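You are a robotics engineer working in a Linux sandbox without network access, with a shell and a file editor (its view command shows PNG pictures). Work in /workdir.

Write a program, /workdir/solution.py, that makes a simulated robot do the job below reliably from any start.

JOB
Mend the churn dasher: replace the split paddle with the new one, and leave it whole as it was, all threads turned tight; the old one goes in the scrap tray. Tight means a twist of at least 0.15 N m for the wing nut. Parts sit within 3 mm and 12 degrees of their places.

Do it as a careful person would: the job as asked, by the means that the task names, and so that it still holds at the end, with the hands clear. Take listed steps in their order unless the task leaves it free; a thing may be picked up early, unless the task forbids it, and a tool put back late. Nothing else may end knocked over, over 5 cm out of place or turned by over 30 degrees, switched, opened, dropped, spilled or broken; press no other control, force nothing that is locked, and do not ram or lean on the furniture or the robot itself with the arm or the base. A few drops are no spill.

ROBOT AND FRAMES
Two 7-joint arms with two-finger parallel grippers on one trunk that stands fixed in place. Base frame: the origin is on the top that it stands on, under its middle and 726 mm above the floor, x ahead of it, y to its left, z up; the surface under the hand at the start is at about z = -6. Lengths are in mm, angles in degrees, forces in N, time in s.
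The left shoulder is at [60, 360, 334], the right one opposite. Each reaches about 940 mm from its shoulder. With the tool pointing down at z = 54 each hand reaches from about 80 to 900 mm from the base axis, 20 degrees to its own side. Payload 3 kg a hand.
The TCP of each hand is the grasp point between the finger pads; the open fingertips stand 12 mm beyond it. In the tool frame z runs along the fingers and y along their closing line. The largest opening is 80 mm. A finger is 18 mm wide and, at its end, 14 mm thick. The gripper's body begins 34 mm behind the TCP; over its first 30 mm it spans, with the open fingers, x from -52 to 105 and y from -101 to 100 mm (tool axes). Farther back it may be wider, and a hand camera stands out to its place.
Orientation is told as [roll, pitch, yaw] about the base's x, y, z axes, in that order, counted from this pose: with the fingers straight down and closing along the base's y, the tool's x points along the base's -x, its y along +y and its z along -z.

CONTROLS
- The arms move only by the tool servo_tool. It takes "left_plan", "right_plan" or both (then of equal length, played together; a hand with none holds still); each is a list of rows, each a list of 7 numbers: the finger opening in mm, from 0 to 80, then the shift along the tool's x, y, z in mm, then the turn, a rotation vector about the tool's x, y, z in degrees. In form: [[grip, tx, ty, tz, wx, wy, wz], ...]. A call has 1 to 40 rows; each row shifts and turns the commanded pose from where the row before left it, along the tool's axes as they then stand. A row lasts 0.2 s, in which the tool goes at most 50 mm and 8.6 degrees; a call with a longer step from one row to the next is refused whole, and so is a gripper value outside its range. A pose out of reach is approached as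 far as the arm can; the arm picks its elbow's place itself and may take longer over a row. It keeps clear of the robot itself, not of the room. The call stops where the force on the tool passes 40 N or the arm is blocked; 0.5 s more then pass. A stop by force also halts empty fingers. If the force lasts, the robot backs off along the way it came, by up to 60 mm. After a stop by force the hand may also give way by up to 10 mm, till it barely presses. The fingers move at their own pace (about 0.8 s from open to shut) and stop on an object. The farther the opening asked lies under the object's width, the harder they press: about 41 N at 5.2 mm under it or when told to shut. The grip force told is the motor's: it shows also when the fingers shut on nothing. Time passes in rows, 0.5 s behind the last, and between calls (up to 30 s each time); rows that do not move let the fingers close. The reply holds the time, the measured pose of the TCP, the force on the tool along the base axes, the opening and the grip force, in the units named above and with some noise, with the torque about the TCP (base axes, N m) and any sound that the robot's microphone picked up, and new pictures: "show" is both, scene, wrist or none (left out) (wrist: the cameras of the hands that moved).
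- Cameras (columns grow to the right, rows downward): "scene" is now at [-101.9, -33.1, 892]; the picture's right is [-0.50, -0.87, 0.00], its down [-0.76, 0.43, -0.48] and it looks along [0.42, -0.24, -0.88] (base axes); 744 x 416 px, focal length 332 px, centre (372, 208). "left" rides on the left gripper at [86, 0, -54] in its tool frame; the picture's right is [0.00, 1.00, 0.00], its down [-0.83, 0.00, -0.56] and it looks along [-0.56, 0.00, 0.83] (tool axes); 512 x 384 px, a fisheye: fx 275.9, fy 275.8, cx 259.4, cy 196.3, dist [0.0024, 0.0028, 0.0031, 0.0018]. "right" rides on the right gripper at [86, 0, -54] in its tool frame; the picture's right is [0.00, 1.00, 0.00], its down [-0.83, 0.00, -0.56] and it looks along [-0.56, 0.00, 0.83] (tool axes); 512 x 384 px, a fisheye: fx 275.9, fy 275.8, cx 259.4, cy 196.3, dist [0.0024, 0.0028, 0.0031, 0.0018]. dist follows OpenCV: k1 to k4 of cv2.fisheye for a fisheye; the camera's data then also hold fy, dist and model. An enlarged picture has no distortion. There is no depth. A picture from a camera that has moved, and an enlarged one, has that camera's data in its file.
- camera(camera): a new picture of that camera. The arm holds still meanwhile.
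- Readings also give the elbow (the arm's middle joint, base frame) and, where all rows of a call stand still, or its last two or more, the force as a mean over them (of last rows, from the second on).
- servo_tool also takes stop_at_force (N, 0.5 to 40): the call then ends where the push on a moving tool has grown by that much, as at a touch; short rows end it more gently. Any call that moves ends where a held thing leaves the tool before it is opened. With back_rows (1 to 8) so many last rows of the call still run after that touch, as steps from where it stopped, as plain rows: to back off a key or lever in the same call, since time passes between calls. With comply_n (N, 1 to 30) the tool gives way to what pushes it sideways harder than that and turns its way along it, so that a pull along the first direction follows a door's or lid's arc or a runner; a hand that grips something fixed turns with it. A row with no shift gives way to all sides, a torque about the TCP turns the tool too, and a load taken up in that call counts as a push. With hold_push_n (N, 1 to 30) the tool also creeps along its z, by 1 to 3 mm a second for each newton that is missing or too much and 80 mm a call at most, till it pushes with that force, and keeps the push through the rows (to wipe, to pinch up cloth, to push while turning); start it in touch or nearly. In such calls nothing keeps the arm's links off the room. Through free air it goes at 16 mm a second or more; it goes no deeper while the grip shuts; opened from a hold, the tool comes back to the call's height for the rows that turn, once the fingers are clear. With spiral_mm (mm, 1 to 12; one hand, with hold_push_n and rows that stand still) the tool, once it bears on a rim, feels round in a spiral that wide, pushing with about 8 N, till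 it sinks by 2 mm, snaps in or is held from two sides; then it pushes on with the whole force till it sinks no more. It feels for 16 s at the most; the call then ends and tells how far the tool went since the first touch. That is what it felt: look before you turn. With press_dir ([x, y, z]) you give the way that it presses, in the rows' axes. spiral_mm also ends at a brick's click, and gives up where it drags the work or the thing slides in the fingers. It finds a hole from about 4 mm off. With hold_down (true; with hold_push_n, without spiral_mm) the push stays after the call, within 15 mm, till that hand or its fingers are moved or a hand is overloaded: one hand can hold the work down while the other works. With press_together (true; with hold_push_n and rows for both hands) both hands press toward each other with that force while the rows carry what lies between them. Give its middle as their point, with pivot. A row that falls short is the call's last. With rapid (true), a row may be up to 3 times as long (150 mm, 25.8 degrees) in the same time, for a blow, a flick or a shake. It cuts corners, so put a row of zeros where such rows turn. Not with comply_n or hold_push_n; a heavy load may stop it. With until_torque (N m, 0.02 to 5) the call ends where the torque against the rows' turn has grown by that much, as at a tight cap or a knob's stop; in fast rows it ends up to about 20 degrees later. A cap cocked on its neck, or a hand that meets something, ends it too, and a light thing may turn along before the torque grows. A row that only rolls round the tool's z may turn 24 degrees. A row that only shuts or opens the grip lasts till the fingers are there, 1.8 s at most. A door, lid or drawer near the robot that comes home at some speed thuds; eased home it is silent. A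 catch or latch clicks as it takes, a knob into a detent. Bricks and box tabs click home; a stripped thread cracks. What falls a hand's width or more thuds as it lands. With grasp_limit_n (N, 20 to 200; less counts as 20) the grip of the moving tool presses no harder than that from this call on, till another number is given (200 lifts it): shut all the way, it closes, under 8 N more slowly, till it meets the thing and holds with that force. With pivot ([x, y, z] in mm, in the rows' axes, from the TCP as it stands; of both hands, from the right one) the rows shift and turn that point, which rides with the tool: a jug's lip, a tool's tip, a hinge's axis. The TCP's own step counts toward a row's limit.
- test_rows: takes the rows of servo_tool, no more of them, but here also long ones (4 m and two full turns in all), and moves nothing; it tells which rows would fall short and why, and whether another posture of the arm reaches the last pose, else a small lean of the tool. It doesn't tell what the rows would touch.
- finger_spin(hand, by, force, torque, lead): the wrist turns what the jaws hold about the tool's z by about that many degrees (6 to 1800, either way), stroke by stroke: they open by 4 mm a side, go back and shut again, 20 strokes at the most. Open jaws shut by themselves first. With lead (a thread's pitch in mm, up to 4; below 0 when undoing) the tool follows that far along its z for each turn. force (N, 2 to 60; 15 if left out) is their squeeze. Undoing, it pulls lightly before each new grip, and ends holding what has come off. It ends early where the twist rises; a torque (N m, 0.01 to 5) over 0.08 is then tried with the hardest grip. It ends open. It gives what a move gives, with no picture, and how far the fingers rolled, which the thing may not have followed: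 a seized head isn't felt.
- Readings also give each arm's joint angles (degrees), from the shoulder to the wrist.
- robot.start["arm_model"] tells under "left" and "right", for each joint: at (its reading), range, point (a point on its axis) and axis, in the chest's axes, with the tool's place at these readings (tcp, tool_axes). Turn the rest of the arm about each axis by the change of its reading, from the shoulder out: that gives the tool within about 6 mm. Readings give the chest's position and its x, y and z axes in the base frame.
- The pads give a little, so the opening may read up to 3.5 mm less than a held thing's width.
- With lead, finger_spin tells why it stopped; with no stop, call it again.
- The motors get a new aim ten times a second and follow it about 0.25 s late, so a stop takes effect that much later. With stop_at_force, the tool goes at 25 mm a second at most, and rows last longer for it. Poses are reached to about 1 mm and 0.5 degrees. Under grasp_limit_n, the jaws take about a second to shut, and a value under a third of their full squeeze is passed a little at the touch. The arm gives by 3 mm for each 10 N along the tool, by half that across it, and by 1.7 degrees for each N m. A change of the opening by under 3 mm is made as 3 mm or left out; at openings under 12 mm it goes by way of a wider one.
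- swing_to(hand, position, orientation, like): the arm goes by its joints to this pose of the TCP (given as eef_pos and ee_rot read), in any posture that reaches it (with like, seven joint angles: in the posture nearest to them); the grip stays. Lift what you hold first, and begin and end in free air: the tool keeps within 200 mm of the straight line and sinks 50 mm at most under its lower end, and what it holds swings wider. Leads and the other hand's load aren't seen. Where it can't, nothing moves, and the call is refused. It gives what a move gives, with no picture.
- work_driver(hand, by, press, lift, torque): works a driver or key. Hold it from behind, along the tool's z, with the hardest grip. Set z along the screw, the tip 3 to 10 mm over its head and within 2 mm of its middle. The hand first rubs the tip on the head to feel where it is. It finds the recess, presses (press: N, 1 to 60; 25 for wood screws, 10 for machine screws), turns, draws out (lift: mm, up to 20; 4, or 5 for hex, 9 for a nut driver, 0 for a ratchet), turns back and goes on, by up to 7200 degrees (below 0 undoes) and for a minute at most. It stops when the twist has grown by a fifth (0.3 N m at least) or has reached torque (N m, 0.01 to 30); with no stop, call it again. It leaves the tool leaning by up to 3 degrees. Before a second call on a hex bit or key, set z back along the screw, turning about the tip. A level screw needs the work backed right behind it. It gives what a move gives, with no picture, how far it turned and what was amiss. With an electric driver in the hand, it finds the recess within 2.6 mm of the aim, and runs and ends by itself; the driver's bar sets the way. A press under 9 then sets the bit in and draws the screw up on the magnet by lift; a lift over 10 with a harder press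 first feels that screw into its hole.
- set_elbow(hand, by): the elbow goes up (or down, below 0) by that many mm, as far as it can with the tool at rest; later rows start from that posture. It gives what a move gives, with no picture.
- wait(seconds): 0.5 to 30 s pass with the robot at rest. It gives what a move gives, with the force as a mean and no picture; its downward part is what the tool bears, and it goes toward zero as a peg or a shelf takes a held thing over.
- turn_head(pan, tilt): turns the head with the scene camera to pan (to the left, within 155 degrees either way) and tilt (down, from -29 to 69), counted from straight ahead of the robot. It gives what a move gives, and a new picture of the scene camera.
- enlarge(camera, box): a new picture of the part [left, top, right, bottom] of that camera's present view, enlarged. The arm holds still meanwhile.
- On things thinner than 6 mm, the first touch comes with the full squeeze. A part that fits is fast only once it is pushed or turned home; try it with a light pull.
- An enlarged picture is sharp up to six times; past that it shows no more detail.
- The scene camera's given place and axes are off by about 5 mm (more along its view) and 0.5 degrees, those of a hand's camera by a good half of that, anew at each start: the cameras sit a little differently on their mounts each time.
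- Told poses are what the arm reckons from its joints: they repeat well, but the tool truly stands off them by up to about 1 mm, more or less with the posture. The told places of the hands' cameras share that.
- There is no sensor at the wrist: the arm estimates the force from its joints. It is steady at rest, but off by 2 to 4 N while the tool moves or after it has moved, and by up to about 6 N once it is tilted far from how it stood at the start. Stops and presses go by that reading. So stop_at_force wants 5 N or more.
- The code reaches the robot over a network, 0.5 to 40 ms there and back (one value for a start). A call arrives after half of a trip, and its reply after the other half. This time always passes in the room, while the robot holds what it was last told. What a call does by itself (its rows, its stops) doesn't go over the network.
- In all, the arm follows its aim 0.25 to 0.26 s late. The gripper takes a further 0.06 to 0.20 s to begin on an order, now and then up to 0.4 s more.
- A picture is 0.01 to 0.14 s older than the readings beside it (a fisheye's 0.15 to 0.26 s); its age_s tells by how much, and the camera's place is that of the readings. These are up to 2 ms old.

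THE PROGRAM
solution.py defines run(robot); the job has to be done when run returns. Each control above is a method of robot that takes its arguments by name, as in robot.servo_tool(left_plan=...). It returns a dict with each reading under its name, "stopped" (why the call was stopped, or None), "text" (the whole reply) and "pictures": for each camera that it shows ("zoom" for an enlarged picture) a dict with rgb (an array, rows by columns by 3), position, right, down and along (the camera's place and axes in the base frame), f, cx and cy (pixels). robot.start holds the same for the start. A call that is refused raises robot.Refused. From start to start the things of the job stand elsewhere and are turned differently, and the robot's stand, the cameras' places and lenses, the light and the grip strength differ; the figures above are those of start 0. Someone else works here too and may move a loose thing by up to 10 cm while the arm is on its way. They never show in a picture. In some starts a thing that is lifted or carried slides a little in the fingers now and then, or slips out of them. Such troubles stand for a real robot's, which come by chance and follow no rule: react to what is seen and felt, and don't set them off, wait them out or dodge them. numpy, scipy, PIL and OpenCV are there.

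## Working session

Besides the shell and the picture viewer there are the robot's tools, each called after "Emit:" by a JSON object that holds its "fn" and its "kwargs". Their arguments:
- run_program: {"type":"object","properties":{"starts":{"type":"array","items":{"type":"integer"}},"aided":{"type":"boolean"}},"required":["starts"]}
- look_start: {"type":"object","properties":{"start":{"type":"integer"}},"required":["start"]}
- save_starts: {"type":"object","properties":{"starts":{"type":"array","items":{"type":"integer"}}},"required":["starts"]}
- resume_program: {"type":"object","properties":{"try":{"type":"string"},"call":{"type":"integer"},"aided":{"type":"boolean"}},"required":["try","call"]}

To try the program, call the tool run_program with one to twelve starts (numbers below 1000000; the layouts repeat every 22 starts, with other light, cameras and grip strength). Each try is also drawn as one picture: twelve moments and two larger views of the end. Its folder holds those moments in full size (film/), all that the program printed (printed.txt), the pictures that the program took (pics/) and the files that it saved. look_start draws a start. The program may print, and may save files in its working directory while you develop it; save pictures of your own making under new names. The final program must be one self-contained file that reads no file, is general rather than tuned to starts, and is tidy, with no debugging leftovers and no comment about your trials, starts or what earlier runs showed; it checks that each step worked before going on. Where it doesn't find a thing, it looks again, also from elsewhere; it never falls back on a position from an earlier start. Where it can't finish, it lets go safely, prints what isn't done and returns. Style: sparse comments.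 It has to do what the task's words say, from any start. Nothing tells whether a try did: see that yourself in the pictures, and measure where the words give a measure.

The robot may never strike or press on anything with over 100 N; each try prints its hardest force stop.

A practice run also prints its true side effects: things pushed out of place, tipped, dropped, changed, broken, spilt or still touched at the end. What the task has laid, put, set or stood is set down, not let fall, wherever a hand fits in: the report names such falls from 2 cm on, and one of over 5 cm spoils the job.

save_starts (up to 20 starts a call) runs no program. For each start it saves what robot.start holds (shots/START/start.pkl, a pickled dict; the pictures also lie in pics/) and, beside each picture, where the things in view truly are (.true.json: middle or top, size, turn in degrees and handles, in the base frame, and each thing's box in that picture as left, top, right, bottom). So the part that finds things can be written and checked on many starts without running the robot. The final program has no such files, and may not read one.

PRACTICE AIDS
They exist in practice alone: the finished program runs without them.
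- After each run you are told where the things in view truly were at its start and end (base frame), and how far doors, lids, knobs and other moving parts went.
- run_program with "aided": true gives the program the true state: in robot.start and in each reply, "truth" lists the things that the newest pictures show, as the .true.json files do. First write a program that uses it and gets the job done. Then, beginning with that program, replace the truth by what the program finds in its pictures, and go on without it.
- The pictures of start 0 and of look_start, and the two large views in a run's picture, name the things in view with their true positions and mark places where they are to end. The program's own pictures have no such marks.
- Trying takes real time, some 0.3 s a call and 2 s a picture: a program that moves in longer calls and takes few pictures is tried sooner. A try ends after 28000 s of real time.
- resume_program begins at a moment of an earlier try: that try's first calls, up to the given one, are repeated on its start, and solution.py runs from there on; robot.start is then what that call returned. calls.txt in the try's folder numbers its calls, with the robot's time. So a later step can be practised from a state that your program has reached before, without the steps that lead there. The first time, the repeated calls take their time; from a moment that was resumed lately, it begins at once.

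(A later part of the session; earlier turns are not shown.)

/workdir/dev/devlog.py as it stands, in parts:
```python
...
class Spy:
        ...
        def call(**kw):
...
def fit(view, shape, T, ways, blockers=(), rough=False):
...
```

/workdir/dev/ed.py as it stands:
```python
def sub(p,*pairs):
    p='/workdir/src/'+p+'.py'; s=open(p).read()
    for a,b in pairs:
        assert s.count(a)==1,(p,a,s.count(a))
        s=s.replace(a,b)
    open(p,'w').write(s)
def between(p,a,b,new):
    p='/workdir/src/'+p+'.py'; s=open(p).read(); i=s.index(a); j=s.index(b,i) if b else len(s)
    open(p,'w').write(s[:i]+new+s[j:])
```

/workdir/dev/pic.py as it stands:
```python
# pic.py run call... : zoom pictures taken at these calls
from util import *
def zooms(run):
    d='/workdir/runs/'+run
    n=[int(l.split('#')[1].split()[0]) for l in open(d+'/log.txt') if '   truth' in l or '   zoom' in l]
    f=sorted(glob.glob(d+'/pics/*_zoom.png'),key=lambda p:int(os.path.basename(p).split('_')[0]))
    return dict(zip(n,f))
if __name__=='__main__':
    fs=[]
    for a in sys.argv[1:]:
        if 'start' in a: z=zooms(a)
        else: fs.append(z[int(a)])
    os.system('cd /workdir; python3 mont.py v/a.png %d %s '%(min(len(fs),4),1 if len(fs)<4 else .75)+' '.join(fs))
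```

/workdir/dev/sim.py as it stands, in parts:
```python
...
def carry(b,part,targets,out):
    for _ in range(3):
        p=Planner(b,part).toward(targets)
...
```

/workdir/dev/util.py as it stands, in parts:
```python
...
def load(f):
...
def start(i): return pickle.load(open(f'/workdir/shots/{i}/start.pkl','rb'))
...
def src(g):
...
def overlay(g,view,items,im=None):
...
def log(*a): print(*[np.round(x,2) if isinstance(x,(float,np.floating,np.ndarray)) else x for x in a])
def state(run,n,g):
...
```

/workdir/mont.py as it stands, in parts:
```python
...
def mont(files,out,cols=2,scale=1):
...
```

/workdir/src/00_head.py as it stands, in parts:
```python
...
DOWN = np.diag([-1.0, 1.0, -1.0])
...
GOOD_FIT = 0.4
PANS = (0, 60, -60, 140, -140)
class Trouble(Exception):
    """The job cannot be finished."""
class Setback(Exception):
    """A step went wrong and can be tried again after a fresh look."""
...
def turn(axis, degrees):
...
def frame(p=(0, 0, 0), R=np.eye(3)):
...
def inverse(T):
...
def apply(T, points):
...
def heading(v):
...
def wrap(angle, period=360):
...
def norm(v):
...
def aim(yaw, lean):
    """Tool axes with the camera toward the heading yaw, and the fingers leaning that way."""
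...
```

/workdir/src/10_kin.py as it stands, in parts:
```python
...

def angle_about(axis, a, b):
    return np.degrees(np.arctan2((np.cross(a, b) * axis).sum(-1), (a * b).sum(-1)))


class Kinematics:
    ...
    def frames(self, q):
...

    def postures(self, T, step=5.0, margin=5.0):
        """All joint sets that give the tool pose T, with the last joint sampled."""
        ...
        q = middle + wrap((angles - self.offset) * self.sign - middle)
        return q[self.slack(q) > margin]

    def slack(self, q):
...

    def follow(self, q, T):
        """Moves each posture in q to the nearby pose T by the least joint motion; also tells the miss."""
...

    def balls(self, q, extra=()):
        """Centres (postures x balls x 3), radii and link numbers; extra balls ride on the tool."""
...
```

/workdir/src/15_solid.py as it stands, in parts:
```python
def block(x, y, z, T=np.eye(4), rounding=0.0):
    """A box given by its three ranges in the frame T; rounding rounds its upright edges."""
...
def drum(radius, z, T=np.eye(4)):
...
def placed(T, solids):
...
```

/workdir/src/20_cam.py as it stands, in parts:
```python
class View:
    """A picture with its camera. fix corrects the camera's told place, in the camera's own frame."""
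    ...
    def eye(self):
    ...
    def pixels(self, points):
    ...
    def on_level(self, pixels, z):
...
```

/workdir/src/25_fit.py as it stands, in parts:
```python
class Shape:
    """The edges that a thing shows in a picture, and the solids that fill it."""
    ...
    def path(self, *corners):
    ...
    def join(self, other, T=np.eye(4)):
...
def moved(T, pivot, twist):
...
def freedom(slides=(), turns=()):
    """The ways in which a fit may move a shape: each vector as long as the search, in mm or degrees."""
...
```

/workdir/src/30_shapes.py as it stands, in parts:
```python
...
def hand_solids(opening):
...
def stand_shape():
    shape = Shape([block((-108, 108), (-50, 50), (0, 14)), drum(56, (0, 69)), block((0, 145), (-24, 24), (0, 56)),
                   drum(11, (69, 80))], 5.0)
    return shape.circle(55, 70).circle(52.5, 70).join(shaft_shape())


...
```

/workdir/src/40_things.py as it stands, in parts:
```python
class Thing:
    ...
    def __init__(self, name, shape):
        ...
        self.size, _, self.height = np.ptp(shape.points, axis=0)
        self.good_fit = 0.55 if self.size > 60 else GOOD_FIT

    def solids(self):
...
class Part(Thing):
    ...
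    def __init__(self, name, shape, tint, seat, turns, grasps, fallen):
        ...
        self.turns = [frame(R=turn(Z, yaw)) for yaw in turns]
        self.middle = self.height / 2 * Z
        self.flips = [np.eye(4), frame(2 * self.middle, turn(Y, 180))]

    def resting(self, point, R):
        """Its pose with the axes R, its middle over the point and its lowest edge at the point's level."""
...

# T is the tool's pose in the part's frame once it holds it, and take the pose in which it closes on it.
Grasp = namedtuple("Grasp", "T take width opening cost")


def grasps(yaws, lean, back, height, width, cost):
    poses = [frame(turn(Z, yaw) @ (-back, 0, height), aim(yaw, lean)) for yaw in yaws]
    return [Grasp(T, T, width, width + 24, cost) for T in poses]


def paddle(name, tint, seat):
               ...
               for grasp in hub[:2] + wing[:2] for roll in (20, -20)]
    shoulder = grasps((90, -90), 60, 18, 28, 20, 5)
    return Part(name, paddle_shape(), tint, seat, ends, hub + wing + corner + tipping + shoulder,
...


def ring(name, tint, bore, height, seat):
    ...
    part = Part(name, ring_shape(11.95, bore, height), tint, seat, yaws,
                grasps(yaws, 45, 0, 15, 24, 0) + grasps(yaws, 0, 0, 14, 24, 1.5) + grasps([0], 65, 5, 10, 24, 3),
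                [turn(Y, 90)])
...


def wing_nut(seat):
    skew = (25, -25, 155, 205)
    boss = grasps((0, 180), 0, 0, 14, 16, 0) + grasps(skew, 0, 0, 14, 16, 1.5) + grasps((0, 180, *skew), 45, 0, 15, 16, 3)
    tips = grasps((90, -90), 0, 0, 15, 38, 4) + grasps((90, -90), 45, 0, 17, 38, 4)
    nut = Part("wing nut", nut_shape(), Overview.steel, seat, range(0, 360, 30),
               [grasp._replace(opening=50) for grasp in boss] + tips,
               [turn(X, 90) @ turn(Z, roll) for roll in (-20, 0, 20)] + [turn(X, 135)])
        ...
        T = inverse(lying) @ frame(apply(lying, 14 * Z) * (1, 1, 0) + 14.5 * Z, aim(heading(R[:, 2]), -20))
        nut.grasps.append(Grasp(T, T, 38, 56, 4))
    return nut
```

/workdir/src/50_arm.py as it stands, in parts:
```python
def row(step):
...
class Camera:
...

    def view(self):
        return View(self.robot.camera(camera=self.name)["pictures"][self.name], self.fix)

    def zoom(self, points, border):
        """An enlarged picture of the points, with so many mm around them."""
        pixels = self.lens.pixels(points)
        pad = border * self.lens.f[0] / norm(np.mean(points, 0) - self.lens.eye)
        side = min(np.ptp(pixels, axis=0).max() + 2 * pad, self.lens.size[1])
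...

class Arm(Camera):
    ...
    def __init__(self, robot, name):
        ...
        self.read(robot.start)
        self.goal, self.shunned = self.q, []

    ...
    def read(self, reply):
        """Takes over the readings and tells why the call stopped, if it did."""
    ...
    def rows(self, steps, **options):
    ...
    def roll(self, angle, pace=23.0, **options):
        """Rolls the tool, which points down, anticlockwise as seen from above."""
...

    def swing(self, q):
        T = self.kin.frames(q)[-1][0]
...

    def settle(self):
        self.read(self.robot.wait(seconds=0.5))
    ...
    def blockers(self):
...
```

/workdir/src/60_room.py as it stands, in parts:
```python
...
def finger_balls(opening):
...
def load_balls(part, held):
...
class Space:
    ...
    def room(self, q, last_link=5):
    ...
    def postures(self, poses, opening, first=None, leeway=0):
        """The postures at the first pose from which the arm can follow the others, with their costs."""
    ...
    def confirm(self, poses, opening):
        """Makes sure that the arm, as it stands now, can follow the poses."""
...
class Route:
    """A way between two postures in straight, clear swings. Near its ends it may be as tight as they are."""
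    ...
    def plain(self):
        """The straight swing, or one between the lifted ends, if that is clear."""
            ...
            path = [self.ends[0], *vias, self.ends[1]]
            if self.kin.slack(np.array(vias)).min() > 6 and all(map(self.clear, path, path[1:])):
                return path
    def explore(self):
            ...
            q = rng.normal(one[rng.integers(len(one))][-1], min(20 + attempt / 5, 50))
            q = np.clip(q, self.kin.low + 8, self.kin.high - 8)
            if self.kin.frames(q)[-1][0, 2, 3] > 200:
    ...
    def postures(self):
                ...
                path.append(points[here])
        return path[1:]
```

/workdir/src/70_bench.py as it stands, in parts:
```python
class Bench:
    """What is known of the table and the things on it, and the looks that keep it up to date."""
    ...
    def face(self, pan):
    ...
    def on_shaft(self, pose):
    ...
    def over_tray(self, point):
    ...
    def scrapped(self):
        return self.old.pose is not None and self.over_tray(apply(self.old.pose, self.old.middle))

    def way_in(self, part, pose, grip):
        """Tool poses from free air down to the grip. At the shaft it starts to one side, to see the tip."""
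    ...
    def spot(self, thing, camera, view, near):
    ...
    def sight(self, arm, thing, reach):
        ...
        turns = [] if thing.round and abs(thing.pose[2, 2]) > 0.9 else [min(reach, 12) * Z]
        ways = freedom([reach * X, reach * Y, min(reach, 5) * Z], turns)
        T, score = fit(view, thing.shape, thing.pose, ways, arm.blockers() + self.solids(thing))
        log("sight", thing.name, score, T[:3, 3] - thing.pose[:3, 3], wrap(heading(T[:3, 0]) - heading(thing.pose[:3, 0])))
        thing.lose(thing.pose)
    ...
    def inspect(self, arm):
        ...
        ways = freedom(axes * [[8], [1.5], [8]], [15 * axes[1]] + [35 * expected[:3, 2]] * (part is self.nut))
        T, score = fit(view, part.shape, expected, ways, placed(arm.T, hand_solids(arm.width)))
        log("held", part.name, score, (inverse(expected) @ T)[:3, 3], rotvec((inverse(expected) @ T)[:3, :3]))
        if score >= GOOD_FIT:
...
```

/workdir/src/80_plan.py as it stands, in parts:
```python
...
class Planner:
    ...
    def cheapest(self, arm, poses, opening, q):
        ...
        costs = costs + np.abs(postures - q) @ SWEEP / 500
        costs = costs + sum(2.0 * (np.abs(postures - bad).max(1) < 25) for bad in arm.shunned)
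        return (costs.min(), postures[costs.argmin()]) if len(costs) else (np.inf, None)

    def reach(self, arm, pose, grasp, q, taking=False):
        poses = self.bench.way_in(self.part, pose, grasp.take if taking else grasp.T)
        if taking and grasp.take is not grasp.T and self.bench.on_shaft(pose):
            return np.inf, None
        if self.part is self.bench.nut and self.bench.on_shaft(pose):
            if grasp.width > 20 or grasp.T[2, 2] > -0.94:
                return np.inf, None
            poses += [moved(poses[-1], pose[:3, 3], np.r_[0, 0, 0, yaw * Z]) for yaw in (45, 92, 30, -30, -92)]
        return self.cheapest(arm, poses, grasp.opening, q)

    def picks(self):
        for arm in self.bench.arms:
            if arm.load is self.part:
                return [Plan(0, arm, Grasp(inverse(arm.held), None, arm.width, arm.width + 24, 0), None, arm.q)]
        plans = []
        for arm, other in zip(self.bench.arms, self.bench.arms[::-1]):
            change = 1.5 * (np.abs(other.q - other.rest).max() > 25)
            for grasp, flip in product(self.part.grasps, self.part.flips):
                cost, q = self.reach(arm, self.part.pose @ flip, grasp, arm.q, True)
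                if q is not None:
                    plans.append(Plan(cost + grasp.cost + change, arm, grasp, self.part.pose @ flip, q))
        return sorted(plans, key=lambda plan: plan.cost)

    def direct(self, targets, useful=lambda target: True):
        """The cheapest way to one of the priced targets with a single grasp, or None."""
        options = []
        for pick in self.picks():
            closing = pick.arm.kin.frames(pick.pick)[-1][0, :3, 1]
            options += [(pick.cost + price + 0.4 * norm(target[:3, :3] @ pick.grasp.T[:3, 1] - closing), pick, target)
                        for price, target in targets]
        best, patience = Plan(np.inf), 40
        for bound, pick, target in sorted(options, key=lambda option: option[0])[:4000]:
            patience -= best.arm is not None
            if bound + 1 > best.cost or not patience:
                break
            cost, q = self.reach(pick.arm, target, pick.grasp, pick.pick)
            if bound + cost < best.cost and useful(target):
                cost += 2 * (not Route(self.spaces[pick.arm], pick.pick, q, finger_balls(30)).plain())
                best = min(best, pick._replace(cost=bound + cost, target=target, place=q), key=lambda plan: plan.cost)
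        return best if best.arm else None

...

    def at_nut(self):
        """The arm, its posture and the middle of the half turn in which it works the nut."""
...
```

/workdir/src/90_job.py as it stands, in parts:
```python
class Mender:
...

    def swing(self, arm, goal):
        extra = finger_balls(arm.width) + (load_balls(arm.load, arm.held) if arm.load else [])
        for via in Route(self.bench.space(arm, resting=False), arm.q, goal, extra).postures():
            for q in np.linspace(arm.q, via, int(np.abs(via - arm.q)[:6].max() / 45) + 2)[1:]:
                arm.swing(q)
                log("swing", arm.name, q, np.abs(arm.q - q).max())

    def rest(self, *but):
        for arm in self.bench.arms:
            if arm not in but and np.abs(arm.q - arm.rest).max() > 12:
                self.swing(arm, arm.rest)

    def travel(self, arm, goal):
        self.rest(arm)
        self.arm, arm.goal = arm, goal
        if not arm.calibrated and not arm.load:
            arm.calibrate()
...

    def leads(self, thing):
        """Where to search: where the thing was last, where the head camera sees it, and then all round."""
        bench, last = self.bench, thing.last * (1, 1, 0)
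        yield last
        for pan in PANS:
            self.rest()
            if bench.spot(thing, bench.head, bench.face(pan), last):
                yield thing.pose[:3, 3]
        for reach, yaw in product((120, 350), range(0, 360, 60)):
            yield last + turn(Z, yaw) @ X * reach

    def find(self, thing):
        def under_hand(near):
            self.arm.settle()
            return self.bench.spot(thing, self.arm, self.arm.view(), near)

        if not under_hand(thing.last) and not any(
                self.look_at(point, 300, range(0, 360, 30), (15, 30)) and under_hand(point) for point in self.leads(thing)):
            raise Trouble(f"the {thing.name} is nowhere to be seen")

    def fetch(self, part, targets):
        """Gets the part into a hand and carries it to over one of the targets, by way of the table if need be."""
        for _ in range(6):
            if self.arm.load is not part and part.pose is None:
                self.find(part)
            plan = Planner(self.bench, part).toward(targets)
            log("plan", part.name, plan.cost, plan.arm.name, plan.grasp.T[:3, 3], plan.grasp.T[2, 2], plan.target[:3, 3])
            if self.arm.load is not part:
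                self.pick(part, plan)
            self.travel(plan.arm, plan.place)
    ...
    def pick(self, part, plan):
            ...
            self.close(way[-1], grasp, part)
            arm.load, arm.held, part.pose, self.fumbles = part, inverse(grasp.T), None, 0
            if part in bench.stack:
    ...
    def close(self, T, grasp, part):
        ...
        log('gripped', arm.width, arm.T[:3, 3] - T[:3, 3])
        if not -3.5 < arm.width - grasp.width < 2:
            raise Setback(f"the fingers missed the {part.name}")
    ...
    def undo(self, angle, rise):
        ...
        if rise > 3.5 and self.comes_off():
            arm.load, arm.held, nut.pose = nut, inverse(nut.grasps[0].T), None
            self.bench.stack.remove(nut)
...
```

```bash
cd /workdir; grep -n "held upper\|entered\|gripped\|shaft\|tip" runs/032_start18/log.txt | awk '$2+0>370 && $2+0<470 || $1~/:/ && 0' | cut -c1-120 | head -30; cat > dev/fv.py <<'E'
# fv.py run call... : the fits made on the zoom of these calls
from util import *
from pic import zooms
src(globals())
def fits(run):
    f=open('/workdir/runs/%s/fits.pkl'%run,'rb'); out=[]
    try:
        while 1:
            d=pickle.load(f); s=Shape(); s.__dict__=d['shape']; d['shape']=s; out.append(d)
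    except EOFError: return out
def view_of(z,d):
    v=View(load(z[d['n']])); v.T=d['cam']; return v
if __name__=='__main__':
    ims=[]
    for a in sys.argv[1:]:
        if 'start' in a: z=zooms(a); F=fits(a)
        else:
            d=max([d for d in F if d['n']==int(a)],key=lambda d:d['out'][1]); v=view_of(z,d)
            cv2.imwrite('/tmp/f%d.png'%len(ims),overlay(globals(),v,[(d['shape'],d['out'][0],d['blockers'])])); ims.append('/tmp/f%d.png'%len(ims))
    os.system('cd /workdir; python3 mont.py v/a.png %d %s '%(min(len(ims),4),1 if len(ims)<4 else .8)+' '.join(ims))
E
cd dev; python3 fv.py 032_start12 278 280 291 032_start15 731; cd ..; ls runs/032_start12/pics/*_right.png | tail -1
```

```text
177: 380.3 #267 gripped 19.1 [ 0.22 -0.07  1.19]
181: 402.5 #274 shaft 0.36 [114.86 -88.07  -3.54] -40.53 2
182: 402.5 #274 tip 0.28 [-0.32 -0.22  0.08]
184: 403.6 #276 held upper paddle 0.91 [ 0.37 -7.78  0.41] [-10.88   0.     0.  ]
188: 408.3 #281 entered 0.22 [-0.39 -0.34 52.68] [1.8 0.1 1.6]
189: 409.6 #282 SETBACK the upper paddle missed the shaft
194: 412.9 #286 shaft 0.52 [115.16 -87.65  -3.54] -40.42 2
195: 412.9 #286 tip 0.88 [-0.02 -0.01  0.01]
197: 414.0 #288 held upper paddle 0.89 [-0.47  0.38 -0.27] [ 0.77 -0.    0.  ]
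201: 419.1 #293 entered 0.92 [ 0.6  -0.08 51.98] [ 1.6 -1.9  0.9]
202: 420.6 #294 SETBACK the upper paddle missed the shaft
207: 424.6 #298 held upper paddle 0.93 [ 0.51 -0.2   1.05] [-0.56  0.   -0.  ]
218: 450.0 #317 gripped 20.0 [ 0.3  -0.45  0.31]
222: 457.8 #322 shaft 0.53 [114.15 -87.98  -4.03] -40.53 3
223: 457.8 #322 tip 0.73 [ 0.09  0.12 -0.09]
225: 459.0 #324 held upper paddle 0.74 [ 0.21 -0.35 -0.41] [ 0.    0.13 -0.  ]
229: 464.8 #329 entered 6.89 [ 0.32 -0.02 46.01] [ 1.5 -1.7  0.6]
runs/032_start12/pics/360_right.png
```

View /workdir/v/a.png

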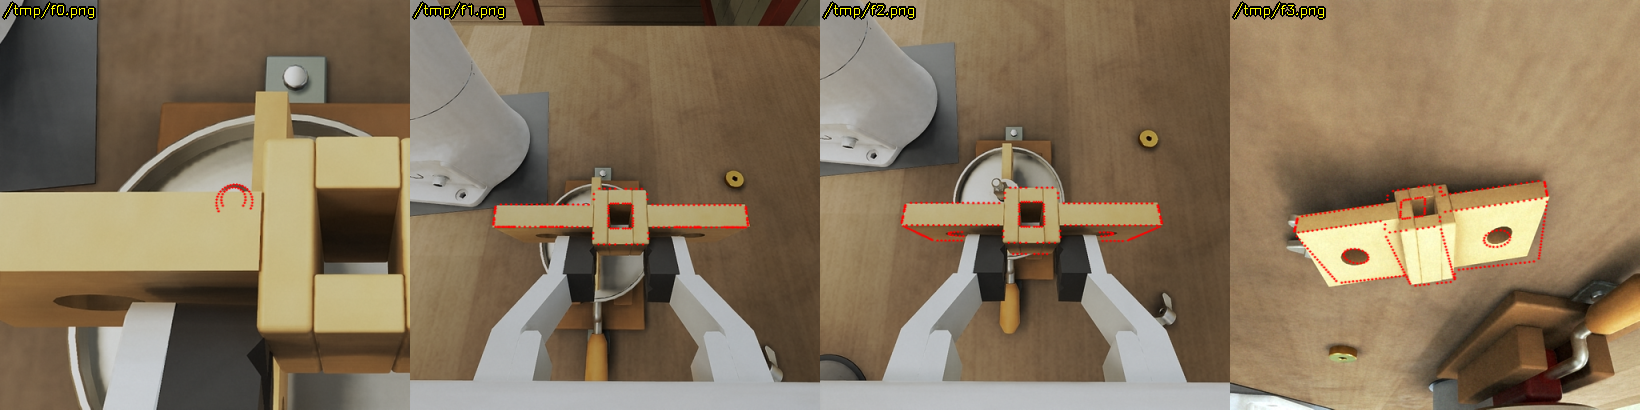

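```bash
cd /workdir/dev; cat > t22.py <<'E'
from fv import *
def wire(v,solids,im):
    for T,h,r in solids:
        if r: 
            for z in (-1,1):
                a=np.linspace(0,6.283,60); p=v.pixels(apply(T,np.c_[h[0]*np.cos(a),h[0]*np.sin(a),0*a+z*h[2]])); cv2.polylines(im,[np.int32(p)],False,(0,255,0),1)
        else:
            for ax in range(3):
                for a,b in product((1,-1),repeat=2):
                    e=np.roll([[-1,a,b],[1,a,b]],ax,1)*h; p=v.pixels(apply(T,np.linspace(*e,20))); cv2.polylines(im,[np.int32(p)],False,(0,255,0),1)
ims=[]
for run in sys.argv[1:]:
    z=zooms(run); d=[d for d in fits(run) if d['by']=='locate'][-1]; v=view_of(z,d)
    im=np.uint8(v.rgb[...,::-1]).copy(); wire(v,placed(d['out'][0],stand_shape().solids),im); ims.append('/tmp/f%d.png'%len(ims)); cv2.imwrite(ims[-1],im)
os.system('cd /workdir; python3 mont.py v/a.png 4 1 '+' '.join(ims))
E
python3 t22.py 032_start12 032_start13 032_start15 032_start18
```

```text
(no output)
```

View /workdir/v/a.png

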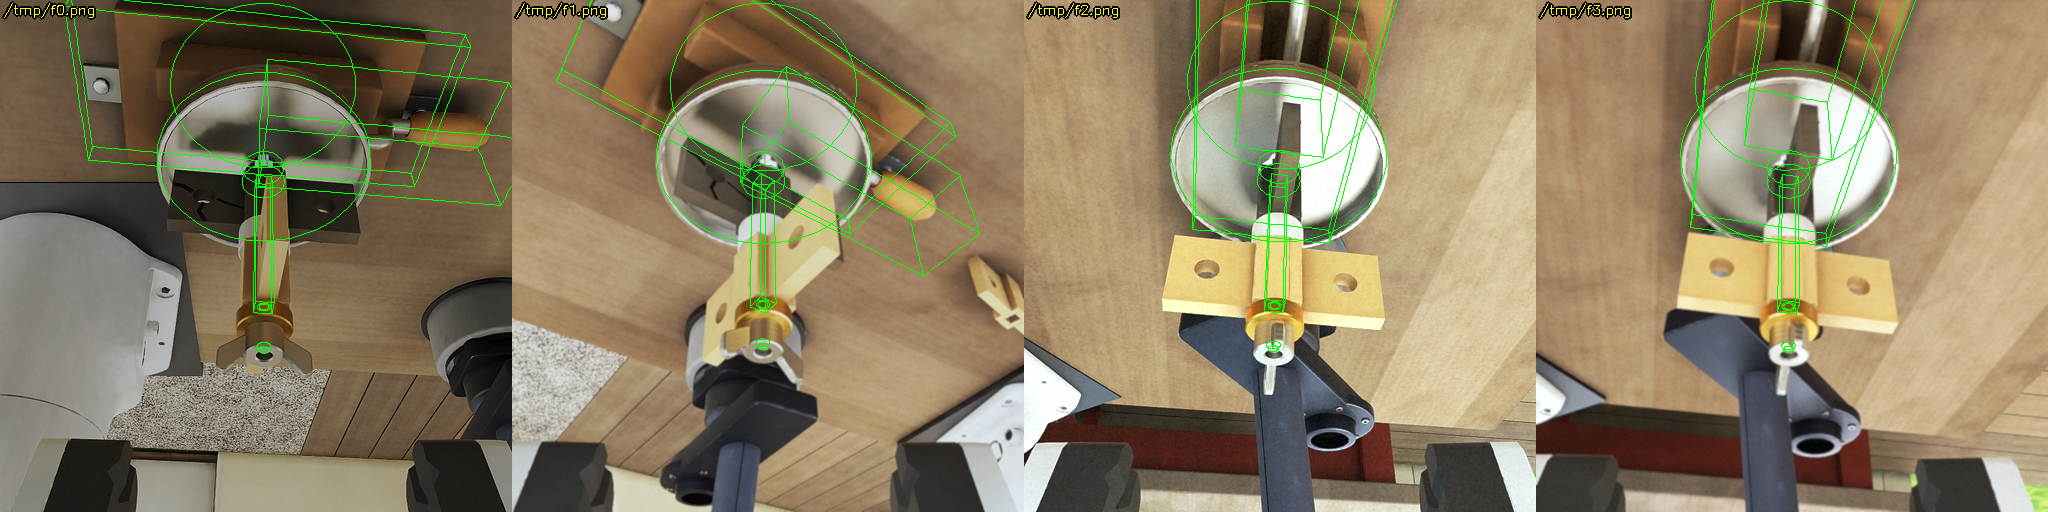

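```bash
cd /workdir/dev; cat > t23.py <<'E'
from fv import *
def loc(run,px,h):
    z=zooms(run); d=[d for d in fits(run) if d['by']=='locate'][-1]; v=view_of(z,d); T=d['out'][0]
    for hh in h: print(run,hh,apply(inverse(T),v.on_level(np.array(px,float),T[2,3]+hh))[:,:2].round().tolist())
loc('032_start12',[(124,148),(426,36),(84,64),(87,107),(488,135),(450,111),(450,149)],(0,12,30,40))
loc('032_start13',[(603-512,77),(925-512,118),(936-512,212)],(0,12,30,40))
E
python3 t23.py
```

```text
032_start12 0 [[-87.0, -49.0], [87.0, 47.0], [-106.0, 10.0], [-108.0, -19.0], [148.0, -14.0], [117.0, 1.0], [127.0, -27.0]]
032_start12 12 [[-85.0, -39.0], [82.0, 53.0], [-103.0, 17.0], [-105.0, -11.0], [141.0, -6.0], [112.0, 9.0], [122.0, -19.0]]
032_start12 30 [[-81.0, -25.0], [76.0, 61.0], [-98.0, 28.0], [-100.0, 2.0], [131.0, 6.0], [104.0, 20.0], [113.0, -6.0]]
032_start12 40 [[-79.0, -17.0], [73.0, 66.0], [-95.0, 34.0], [-97.0, 8.0], [126.0, 13.0], [99.0, 26.0], [108.0, 2.0]]
032_start13 0 [[-86.0, -41.0], [92.0, 44.0], [156.0, -9.0]]
032_start13 12 [[-87.0, -34.0], [84.0, 48.0], [146.0, -2.0]]
032_start13 30 [[-88.0, -22.0], [73.0, 55.0], [131.0, 8.0]]
032_start13 40 [[-89.0, -16.0], [67.0, 59.0], [123.0, 13.0]]
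```

```bash
cd /workdir; python3 - <<'E'
import sys; sys.path.insert(0,'dev')
from ed import *
sub('30_shapes',('''    shape = Shape([block((-108, 108), (-50, 50), (0, 14)), drum(56, (0, 69)), block((0, 145), (-24, 24), (0, 56)),
                   drum(11, (69, 80))], 5.0)''','''    shape = Shape([block((-86, 86), (-50, 50), (0, 13)), block((-108, 108), (-16, 16), (0, 13)), drum(56, (0, 69)),
                   block((0, 137), (-24, 24), (10, 54)), drum(11, (69, 80))], 5.0)'''))
sub('10_kin',
('''    def postures(self, T, step=5.0, margin=5.0):''','''    def postures(self, T, step=4.0):'''),
("        return q[self.slack(q) > margin]\n","        return q[self.easy(q)]\n"),
('''    def follow(self''','''    def easy(self, q):
        return ((q > self.low + SPARE) & (q < self.high - SPARE)).all(-1)

    def follow(self'''),
("\n\n\ndef angle_about","\nSPARE = np.array([13, 10, 14, 13, 11, 8, 7])  # how far from its limits each joint ends a swing\n\n\ndef angle_about"))
sub('60_room',
("self.kin.slack(np.array(vias)).min() > 6","self.kin.easy(np.array(vias)).all()"),
("q = np.clip(q, self.kin.low + 8, self.kin.high - 8)","q = np.clip(q, self.kin.low + SPARE, self.kin.high - SPARE)"),
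('''        return path[1:]
''','''        return [q for a, b in zip(path, path[1:]) for q in np.linspace(a, b, int(np.abs(b - a)[:6].max() / 45) + 2)[1:]]
'''))
between('50_arm','    def swing(self','    def settle','''    def swing(self, q, space):
        """Goes to the posture q by the joints or, where that is refused, along the same line by the tool."""
        poses = self.kin.frames(np.linspace(self.q, q, int(np.abs(q - self.q).sum() / 3) + 2))[-1]
        with warnings.catch_warnings(action="ignore"):
            angles = Rotation.from_matrix(poses[-1, :3, :3] @ DOWN).as_euler("xyz", degrees=True)
        try:
            stopped = self.read(self.robot.swing_to(hand=self.name, position=poses[-1, :3, 3].tolist(),
                                                    orientation=angles.tolist(), like=q.tolist()))
        except self.robot.Refused:
            space.confirm(poses, self.width)
            stopped = self.rows([row(inverse(a) @ b) for a, b in zip(poses, poses[1:])])
        if stopped:
            raise Setback(f"the {self.name} arm was stopped on its way")

    def stray(self, q):
        """How far the arm's links are from where the posture q has them."""
        return norm(np.diff(self.kin.balls([self.q, q])[0], axis=0)).max()

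''')
sub('50_arm',("        self.goal, self.shunned = self.q, []","        self.grasp, self.goal, self.shunned = None, self.q, []"))
between('90_job','    def swing(self','    def rest(self','''    def swing(self, arm, goal):
        """Takes the arm to the posture; the way is planned anew whenever the arm has strayed from it."""
        space = self.bench.space(arm, resting=False)
        extra = finger_balls(arm.width) + (load_balls(arm.load, arm.held) if arm.load else [])
        stops = Route(space, arm.q, goal, extra).postures()
        for _ in range(25):
            q = stops.pop(0)
            arm.swing(q, space)
            log("swing", arm.name, q, np.abs(arm.q - q).max(), arm.stray(q), arm.q)
            if not stops:
                return
            if arm.stray(q) > 20:
                stops = Route(space, arm.q, goal, extra).postures()
        raise Setback(f"the {arm.name} arm does not keep to its way")

''')
between('90_job','    def leads(self','    def fetch(self','''    def leads(self, thing):
        """Places to search for a lost thing, the likeliest first."""
        bench, last = self.bench, thing.last * (1, 1, 0)
        if bench.spot(thing, self.arm, self.arm.view(), last):
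            yield thing.centre()
        yield last
        for pan in PANS:
            self.rest()
            if bench.spot(thing, bench.head, bench.face(pan), last):
                yield thing.centre()
        for reach, yaw in product((120, 350), range(0, 360, 60)):
            yield last + turn(Z, yaw) @ X * reach

    def find(self, thing):
        """A thing counts as found once two looks from different places agree."""
        for point in self.leads(thing):
            for span in (230, 180):
                thing.pose = None
                with suppress(Setback):
                    if self.look_at(point, span + thing.size, range(0, 360, 30), (0, 20)):
                        self.bench.spot(thing, self.arm, self.arm.view(), point)
                if thing.pose is None:
                    break
                if norm((thing.centre() - point)[:2]) < 20:
                    return
                point = thing.centre()
        raise Trouble(f"the {thing.name} is nowhere to be seen")

''')
sub('50_arm',('''    def zoom(self, points, border):
        self.settle()
''','''    def view(self):
        self.settle()
        return super().view()

    def zoom(self, points, border):
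        self.settle()
'''))
sub('40_things',
('''        self.middle = self.height / 2 * Z
''',''),
('''        self.good_fit = 0.55 if self.size > 60 else GOOD_FIT
''','''        self.middle, self.good_fit = self.height / 2 * Z, 0.5 if self.size > 60 else GOOD_FIT

    def centre(self):
        return apply(self.pose, self.middle)
'''),
('''# T is the tool's pose in the part's frame once it holds it, and take the pose in which it closes on it.
Grasp = namedtuple("Grasp", "T take width opening cost")
''','''# T is the tool's pose in the part's frame once it holds it, and take the pose in which it closes on it.
# Only a neat grasp serves at the shaft.
Grasp = namedtuple("Grasp", "T take width opening cost neat")
'''),
("def grasps(yaws, lean, back, height, width, cost):","def grasps(yaws, lean, back, height, width, cost, neat=True):"),
("width + 24, cost) for T","width + 24, cost, neat) for T"),
("60, 18, 28, 20, 5)","60, 18, 28, 20, 3, False)"),
("grasps([0], 65, 5, 10, 24, 3)","grasps([0], 65, 5, 10, 24, 3)"),
("    boss = grasps((0, 180), 0, 0, 14, 16, 0) + grasps(skew, 0, 0, 14, 16, 1.5) + grasps((0, 180, *skew), 45, 0, 15, 16, 3)\n",
 "    boss = grasps((0, 180), 0, 0, 14, 16, 0) + grasps(skew, 0, 0, 14, 16, 1.5)\n"),
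("    tips = grasps((90, -90), 0, 0, 15, 38, 4) + grasps((90, -90), 45, 0, 17, 38, 4)\n",""),
("for grasp in boss] + tips,","for grasp in boss],"),
("Grasp(T, T, 38, 56, 4)","Grasp(T, T, 38, 56, 3, False)"),
('''

# T is the tool's''','''
    def pinches(self):
        """Rough grasps from all sides of the part as it lies, good enough to shift it."""
        points, found = apply(self.pose, self.shape.points), []
        axis = self.pose[:3, 0 if abs(self.pose[2, 0]) < 0.7 else 2]
        for yaw, lean, x in product(range(0, 360, 15), (0, 25, 48), (0, 33, -33) if self.size > 60 else [0]):
            centre = apply(self.pose, self.middle + x * X)
            centre[2] = max(points[:, 2].max() - 10, points[:, 2].min() + 15)
            T = frame(centre, aim(heading(axis) + yaw, lean))
            local = apply(inverse(T), points)
            across = local[abs(local[:, 0]) < 13, 1]
            if len(across) and np.ptp(across) < 60 and local[:, 2].min() > -32:
                T = inverse(self.pose) @ T @ frame((across.min() + across.max()) / 2 * Y)
                found.append(Grasp(T, T, np.ptp(across), np.ptp(across) + 14, abs(wrap(yaw, 90)) / 10, False))
        return found


# T is the tool's'''))
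sub('70_bench',
("self.over_tray(apply(self.old.pose, self.old.middle))","self.over_tray(self.old.centre())"),
('''        ways = freedom([reach * X, reach * Y, min(reach, 5) * Z], turns)
        T, score = fit(view, thing.shape, thing.pose, ways, arm.blockers() + self.solids(thing))
''','''        for tilts in ([], [12 * X, 12 * Y]):
            ways = freedom([reach * X, reach * Y, min(reach, 5) * Z], turns + tilts)
            T, score = fit(view, thing.shape, thing.pose, ways, arm.blockers() + self.solids(thing))
            if score > 0.6 or thing.pose[2, 2] > 0.9 or thing.round:
                break
'''),
('''        T, score = fit(view, part.shape, expected, ways, placed(arm.T, hand_solids(arm.width)))
''','''        near, far = (fit(view, part.shape, expected, share * ways, placed(arm.T, hand_solids(arm.width)))
                     for share in (0.25, 1))
        T, score = far if far[1] > near[1] + 0.12 else near
        log("near/far", near[1], far[1])
'''))
between('80_plan','    def reach(self','    def at_nut','''    def reach(self, arm, pose, grasp, q, taking=False):
        poses = self.bench.way_in(self.part, pose, grasp.take if taking else grasp.T)
        if self.bench.on_shaft(pose):
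            if not grasp.neat or taking and grasp.take is not grasp.T:
                return np.inf, None
            if self.part is self.bench.nut:
                poses += [moved(poses[-1], pose[:3, 3], np.r_[0, 0, 0, yaw * Z]) for yaw in (45, 92, 30, -30, -92)]
        return self.cheapest(arm, poses, grasp.opening, q)

    def picks(self, rough=False):
        for arm in self.bench.arms:
            if arm.load is self.part:
                return [Plan(0, arm, arm.grasp._replace(T=inverse(arm.held)), None, arm.q)]
        plans = []
        choices = list(product(self.part.pinches(), [np.eye(4)]) if rough else product(self.part.grasps, self.part.flips))
        for arm, other in zip(self.bench.arms, self.bench.arms[::-1]):
            change = 1.5 * (np.abs(other.q - other.rest).max() > 25)
            for grasp, flip in choices:
                cost, q = self.reach(arm, self.part.pose @ flip, grasp, arm.q, True)
                if q is not None:
                    plans.append(Plan(cost + grasp.cost + change, arm, grasp, self.part.pose @ flip, q))
        return sorted(plans, key=lambda plan: plan.cost)

    def direct(self, picks, targets, useful=lambda target: True):
        """The cheapest way to one of the priced targets with a single grasp, or None."""
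        options = []
        for pick in picks:
            closing = pick.arm.kin.frames(pick.pick)[-1][0, :3, 1]
            options += [(pick.cost + price + 0.4 * norm(target[:3, :3] @ pick.grasp.T[:3, 1] - closing), pick, target)
                        for price, target in targets]
        best, patience = Plan(np.inf), 40
        for bound, pick, target in sorted(options, key=lambda option: option[0])[:4000]:
            patience -= best.arm is not None
            if bound + 1 > best.cost or not patience:
                break
            cost, q = self.reach(pick.arm, target, pick.grasp, pick.pick)
            if bound + cost < best.cost and useful(target):
                cost += 2 * (not Route(self.spaces[pick.arm], pick.pick, q, finger_balls(30)).plain())
                best = min(best, pick._replace(cost=bound + cost, target=target, place=q), key=lambda plan: plan.cost)
        return best if best.arm else None

    def relay(self, picks, R, takers):
        """A way to a place on the table, with the axes R, at which one of the takers can go on."""
        def useful(pose):
            return any(self.reach(arm, pose @ flip, grasp, arm.q, True)[0] + min(grasp.cost, 2) < 6
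                       for arm, grasp in takers for flip in self.part.flips)

        return self.direct(picks, self.bench.parking(self.part, R), useful) if takers else None

    def toward(self, targets):
        """A way to a target; else to a place for a change of grasp, to its feet, or at least to more room."""
        part, picks = self.part, self.picks()
        plan = self.direct(picks, targets)
        takers = list(product(self.bench.arms, part.grasps))
        if plan is None or plan.cost > 14:
            finishers = [(arm, grasp) for arm, grasp in takers
                         if any(self.reach(arm, target, grasp, arm.q)[0] < 8 for _, target in targets[:60])]
            plan = self.relay(picks, np.eye(3), finishers) or plan
        if plan is None and picks and picks[0].grasp.T[2, 2] > -0.6:
            plan = self.direct(picks, self.bench.parking(part, aim(0, 45) @ picks[0].grasp.T[:3, :3].T))
        if plan is None and part.pose is not None:
            plan = self.relay(self.picks(rough=True)[:6], part.pose[:3, :3], takers)
        if plan is None:
            raise Trouble(f"no hand can bring the {part.name} to its place")
        return plan

''')
sub('80_plan',("for bad in arm.shunned)","for bad in arm.shunned[-5:])"))
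sub('90_job',
("arm.load, arm.held, part.pose, self.fumbles = part, inverse(grasp.T), None, 0","arm.hold(part, grasp)\n            self.fumbles = 0"),
("arm.load, arm.held, nut.pose = nut, inverse(nut.grasps[0].T), None","arm.hold(nut, nut.grasps[0])"),
("        if not -3.5 < arm.width - grasp.width < 2:","        if not (grasp.width - 3.5 if grasp.neat else 3) < arm.width < grasp.width + 2.5:"))
sub('50_arm',('''    def swing(self''','''    def hold(self, part, grasp):
        self.load, self.grasp, self.held, part.pose = part, grasp, inverse(grasp.T), None

    def swing(self'''))
E
cat > dev/t24.py <<'E'
from why import *
a=sys.argv[1:]
for i in range(0,len(a),3):
    m=state(a[i],a[i+1],globals()); b=m.bench; part=[t for t in b.things if a[i+2] in t.name][0]
    class R: pass
    r=R(); r.start=start(0); fresh=Bench(r)
    for t,f in zip(b.things,fresh.things): f.pose=t.pose; t.__dict__=f.__dict__
    out=[]; t0=time.time()
    try:
        for _ in range(5):
            targets=[(0,b.stand.pose@part.seat@T) for T in part.turns]
            p=Planner(b,part).toward(targets); part.pose=p.target
            out.append('%s lean %d w%d cost %.1f -> %s tilt %d'%(p.arm.name,np.degrees(np.arccos(-(p.source@p.grasp.T)[2,2])),p.grasp.width,p.cost,p.target[:3,3].round(),np.degrees(np.arccos(np.clip(p.target[2,2],-1,1)))))
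            if any(p.target is t for _,t in targets): break
            if 0.8<p.target[2,2]<.99: part.pose=part.resting(p.target[:3,3]*(1,1,0)+b.table*Z,np.eye(3))
    except Trouble as e: out.append(str(e))
    print(a[i],part.name,'%.0fs'%(time.time()-t0),' | '.join(out))
E
cd dev; python3 t24.py 032_start13 226 spacer 032_start16 241 spacer 032_start17 353 nut 032_start19 270 spacer 032_start20 339 upper 032_start16 241 nut 032_start16 241 upper
```

```text
Traceback (most recent call last):
  File "/workdir/dev/t24.py", line 4, in <module>
    m=state(a[i],a[i+1],globals()); b=m.bench; part=[t for t in b.things if a[i+2] in t.name][0]
  File "/workdir/dev/util.py", line 32, in state
    return U(open('/workdir/runs/%s/state%s.pkl'%(run,n),'rb')).load()
           ~~~~~~~~~~~~~~~~~~~~~~~~~~~~~~~~~~~~~~~~~~~~~~~~~~~~~~~~~^^
TypeError: Grasp.__new__() missing 1 required positional argument: 'neat'
```

```bash
cd /workdir/dev; sed -i 's/^a=sys.argv\[1:\]/Grasp.__new__.__defaults__=(True,)\na=sys.argv[1:]/' t24.py; python3 t24.py 032_start13 226 spacer 032_start16 241 spacer 032_start17 353 nut 032_start19 270 spacer 032_start20 339 upper 032_start16 241 nut 032_start16 241 upper
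```

```text
032_start13 spacer 1s no hand can bring the spacer to its place
032_start16 spacer 2s left lean 48 w26 cost 7.9 -> [ 207. -160.    8.] tilt 89 | left lean 25 w24 cost 7.7 -> [229. 151. 112.] tilt 0
032_start17 wing nut 6s left lean 48 w33 cost 10.8 -> [ 322. -252.    8.] tilt 89 | left lean 20 w38 cost 11.6 -> [267. -41.   4.] tilt 25 | left lean 0 w16 cost 4.2 -> [124. -99. 174.] tilt 0
032_start19 spacer 4s left lean 0 w23 cost 5.6 -> [194. -99.   8.] tilt 89 | left lean 25 w24 cost 8.4 -> [267. 168. 112.] tilt 0
032_start20 upper paddle 7s right lean 25 w36 cost 12.7 -> [128. -77.   6.] tilt 89 | left lean 30 w20 cost 10.6 -> [138. -92.  -4.] tilt 0 | left lean 25 w8 cost 6.5 -> [258. 163. 125.] tilt 0
032_start16 wing nut 19s left lean 25 w38 cost 4.8 -> [352.  -3.  10.] tilt 134 | left lean 20 w38 cost 10.3 -> [350.  -6.   3.] tilt 70 | left lean 45 w38 cost 7.4 -> [350.  -6.   3.] tilt 70 | left lean 45 w38 cost 7.4 -> [350.  -6.   3.] tilt 70 | left lean 45 w38 cost 7.4 -> [350.  -6.   3.] tilt 70
032_start16 upper paddle 2s right lean 30 w20 cost 14.7 -> [ 403. -160.   -4.] tilt 0 | right lean 25 w8 cost 5.5 -> [229. 151. 126.] tilt 0
```

```bash
cd /workdir/dev; sed -i 's/for _ in range(3):/for _ in range(5):/' sim.py; for n in 33 30 26 36 22 29 41 32; do echo $n; done | OMP_NUM_THREADS=1 xargs -P 2 -n1 python3 sim.py 2>&1 | cut -c1-400; cd ..; ls runs/*_start33/pics runs/*_start30/pics | grep png | tr '\n' ' '
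```

```text
30 0s [-16, 24] | FAIL no hand can turn the wing nut
26 0s [24, 68] | FAIL no hand can turn the wing nut
33 7s [24, 24] | wing  r0 5 (2/82 2/28) | brass r45 5 (2/72 2/34) | upper r40 5 (2/36 1/33) | space r45 6 (1/31 2/40) | split r25 6 (2/49 4/117) | FAIL no hand can bring the new paddle to its place
36 10s [24, 66] | wing  l0 10 (r1+3/109 2/55) | brass l45 7 (2/80 2/51) | upper l40 9 (2/53 3/61) | space l45 8 (2/49 1/20) | split l25 10 (1/30 6/208) | new p r0 11 (r5+2/78 2/188) | space l45 6 (r3+3/91 2/21) | upper l40 6 (2/37 2/47) | brass l45 4 (2/58 1/42) | wing  l0 6 (3/80 2/75)
22 11s [24, 24] | wing  l0 9 (3/93 2/34) | brass l45 10 (3/84 4/84) | upper l0 8 (4/83 2/58) | space l45 9 (1/80 2/49) | split l25 9 (2/36 2/192) | new p l25 5 (1/148 3/57) | space l45 5 (3/66 2/44) | upper l0 5 (2/76 2/57) | brass l45 7 (2/85 4/117) | wing  l0 6 (3/84 2/34)
29 9s [24, 24] | wing  r0 6 (2/74 2/54) | brass r45 8 (2/108 5/219) | upper l45 8 (r4+3/96 2/42) | space l45 8 (2/42 2/40) | split r25 13 (r3+2/177 3/201) | new p r25 8 (2/100 2/80) | space r45 5 (2/224 2/54) | upper l45 6 (r2+3/70 2/42) | brass l45 5 (2/50 1/43) | wing  r0 6 (r3+2/79 2/57)
41 10s [24, 24] | wing  r0 5 (2/72 2/30) | brass r45 13 (3/111 7/269) | upper r0 6 (3/100 1/28) | space r45 7 (3/136 1/38) | split r40 9 (3/99 5/143) | new p l25 8 (r4+2/75 2/40) | space l45 4 (2/50 1/36) | upper r0 7 (r3+4/124 1/27) | brass r0 5 (2/160 2/28) | wing  r0 3 (2/39 2/32)
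32 9s [24, 66] | wing  l0 9 (r1+3/110 2/47) | brass l45 7 (2/55 2/83) | upper l45 8 (1/36 2/49) | space l45 7 (2/56 1/38) | split l45 7 (1/42 3/87) | new p l25 6 (1/40 2/64) | space l45 4 (2/51 1/35) | upper l40 3 (2/49 2/29) | brass l45 5 (1/33 2/44) | wing  l0 5 (3/59 3/90)
000_left.png 000_right.png 000_scene.png 005_right.png 008_right.png 012_right.png 015_right.png 019_right.png 022_right.png 027_zoom.png 028_right.png 031_zoom.png 032_right.png 036_zoom.png 037_right.png 042_left.png 046_left.png 049_left.png 053_left.png 058_zoom.png 059_left.png 062_zoom.png 063_left.png 066_zoom.png 067_left.png 000_left.png 000_right.png 000_scene.png 006_scene.png 007_scene.png 008_scene.png 009_scene.png 010_zoom.png 011_zoom.png 012_scene.png 000_left.png 000_right.png 000_scene.png 006_scene.png 007_scene.png 008_scene.png 009_scene.png 010_zoom.png 011_zoom.png 012_scene.png 
```

```bash
cd /workdir; python3 mont.py v/a.png 2 1.2 $(ls runs/01[5-7]_start33/pics/008_scene.png | tail -1) $(ls runs/01[5-7]_start30/pics/008_scene.png| tail -1) $(ls runs/01[5-7]_start26/pics/008_scene.png| tail -1) $(ls runs/01[5-7]_start28/pics/008_scene.png| tail -1); cd dev; python3 - <<'E'
from util import *
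for i in sorted(int(os.path.basename(d)) for d in glob.glob('../shots/*')):
    d={}
    for f in glob.glob(f'../shots/{i}/pics/*.true.json'):
        for o in json.load(open(f))['things']:
            c=o.get('centre') or o.get('top')
            k=o['name']
            if k=='paddle' and c[2]<50: k='new'
            d[k]=(round(c[0]),round(c[1]),round(o.get('yaw',o.get('turn',0))))
    das=d.get('split paddle') or d.get('wing nut')
    n=d.get('new')
    flag=''
    if n and np.hypot(n[0],n[1])<135: flag+=' NEWMAST'
    if n and n[0]<215 and abs(abs(n[1])-360)<150: flag+=' NEWBASE'
    if das and (np.hypot(das[0]-60,abs(das[1])-360)<205 or np.hypot(*das[:2])<135 or das[0]>600): flag+=' DASHER'
    if flag: print(i,i%22,das,n,d.get('scrap tray') or d.get('dash scrap'),flag)
print(len(glob.glob('../shots/*')))
E
```

```text
6 6 (97, -97, -45) (203, -280, -110) (442, -383, -28)  NEWBASE
11 11 (216, 132, -88) (91, 45, -80) (369, -310, -97)  NEWMAST
19 19 (267, 168, -93) (84, -81, 107) (260, -420, -128)  NEWMAST
21 21 (70, -153, 88) (107, 36, -8) (216, 279, 85)  NEWMAST
107 19 (271, 268, -93) (89, 19, 107) (264, -321, -128)  NEWMAST
109 21 (70, -153, 88) (107, 36, -8) (216, 279, 85)  NEWMAST
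116 6 (97, -97, -45) (203, -280, -110) (442, -383, -28)  NEWBASE
121 11 (216, 132, -88) (91, 45, -80) (369, -310, -97)  NEWMAST
122 12 (235, 298, -96) (346, 255, 98) (183, -99, -82)  DASHER
129 19 (271, 268, -93) (89, 19, 107) (264, -321, -128)  NEWMAST
131 21 (70, -153, 88) (107, 36, -8) (216, 279, 85)  NEWMAST
138 6 (97, -97, -45) (203, -280, -110) (442, -383, -28)  NEWBASE
140 8 (242, 414, -88) (363, 231, -111) (216, -168, -76)  DASHER
143 11 (216, 132, -88) (91, 45, -80) (369, -310, -97)  NEWMAST
151 19 (267, 168, -93) (84, -81, 107) (259, -421, -128)  NEWMAST
153 21 (70, -153, 88) (107, 36, -8) (216, 279, 85)  NEWMAST
82
```

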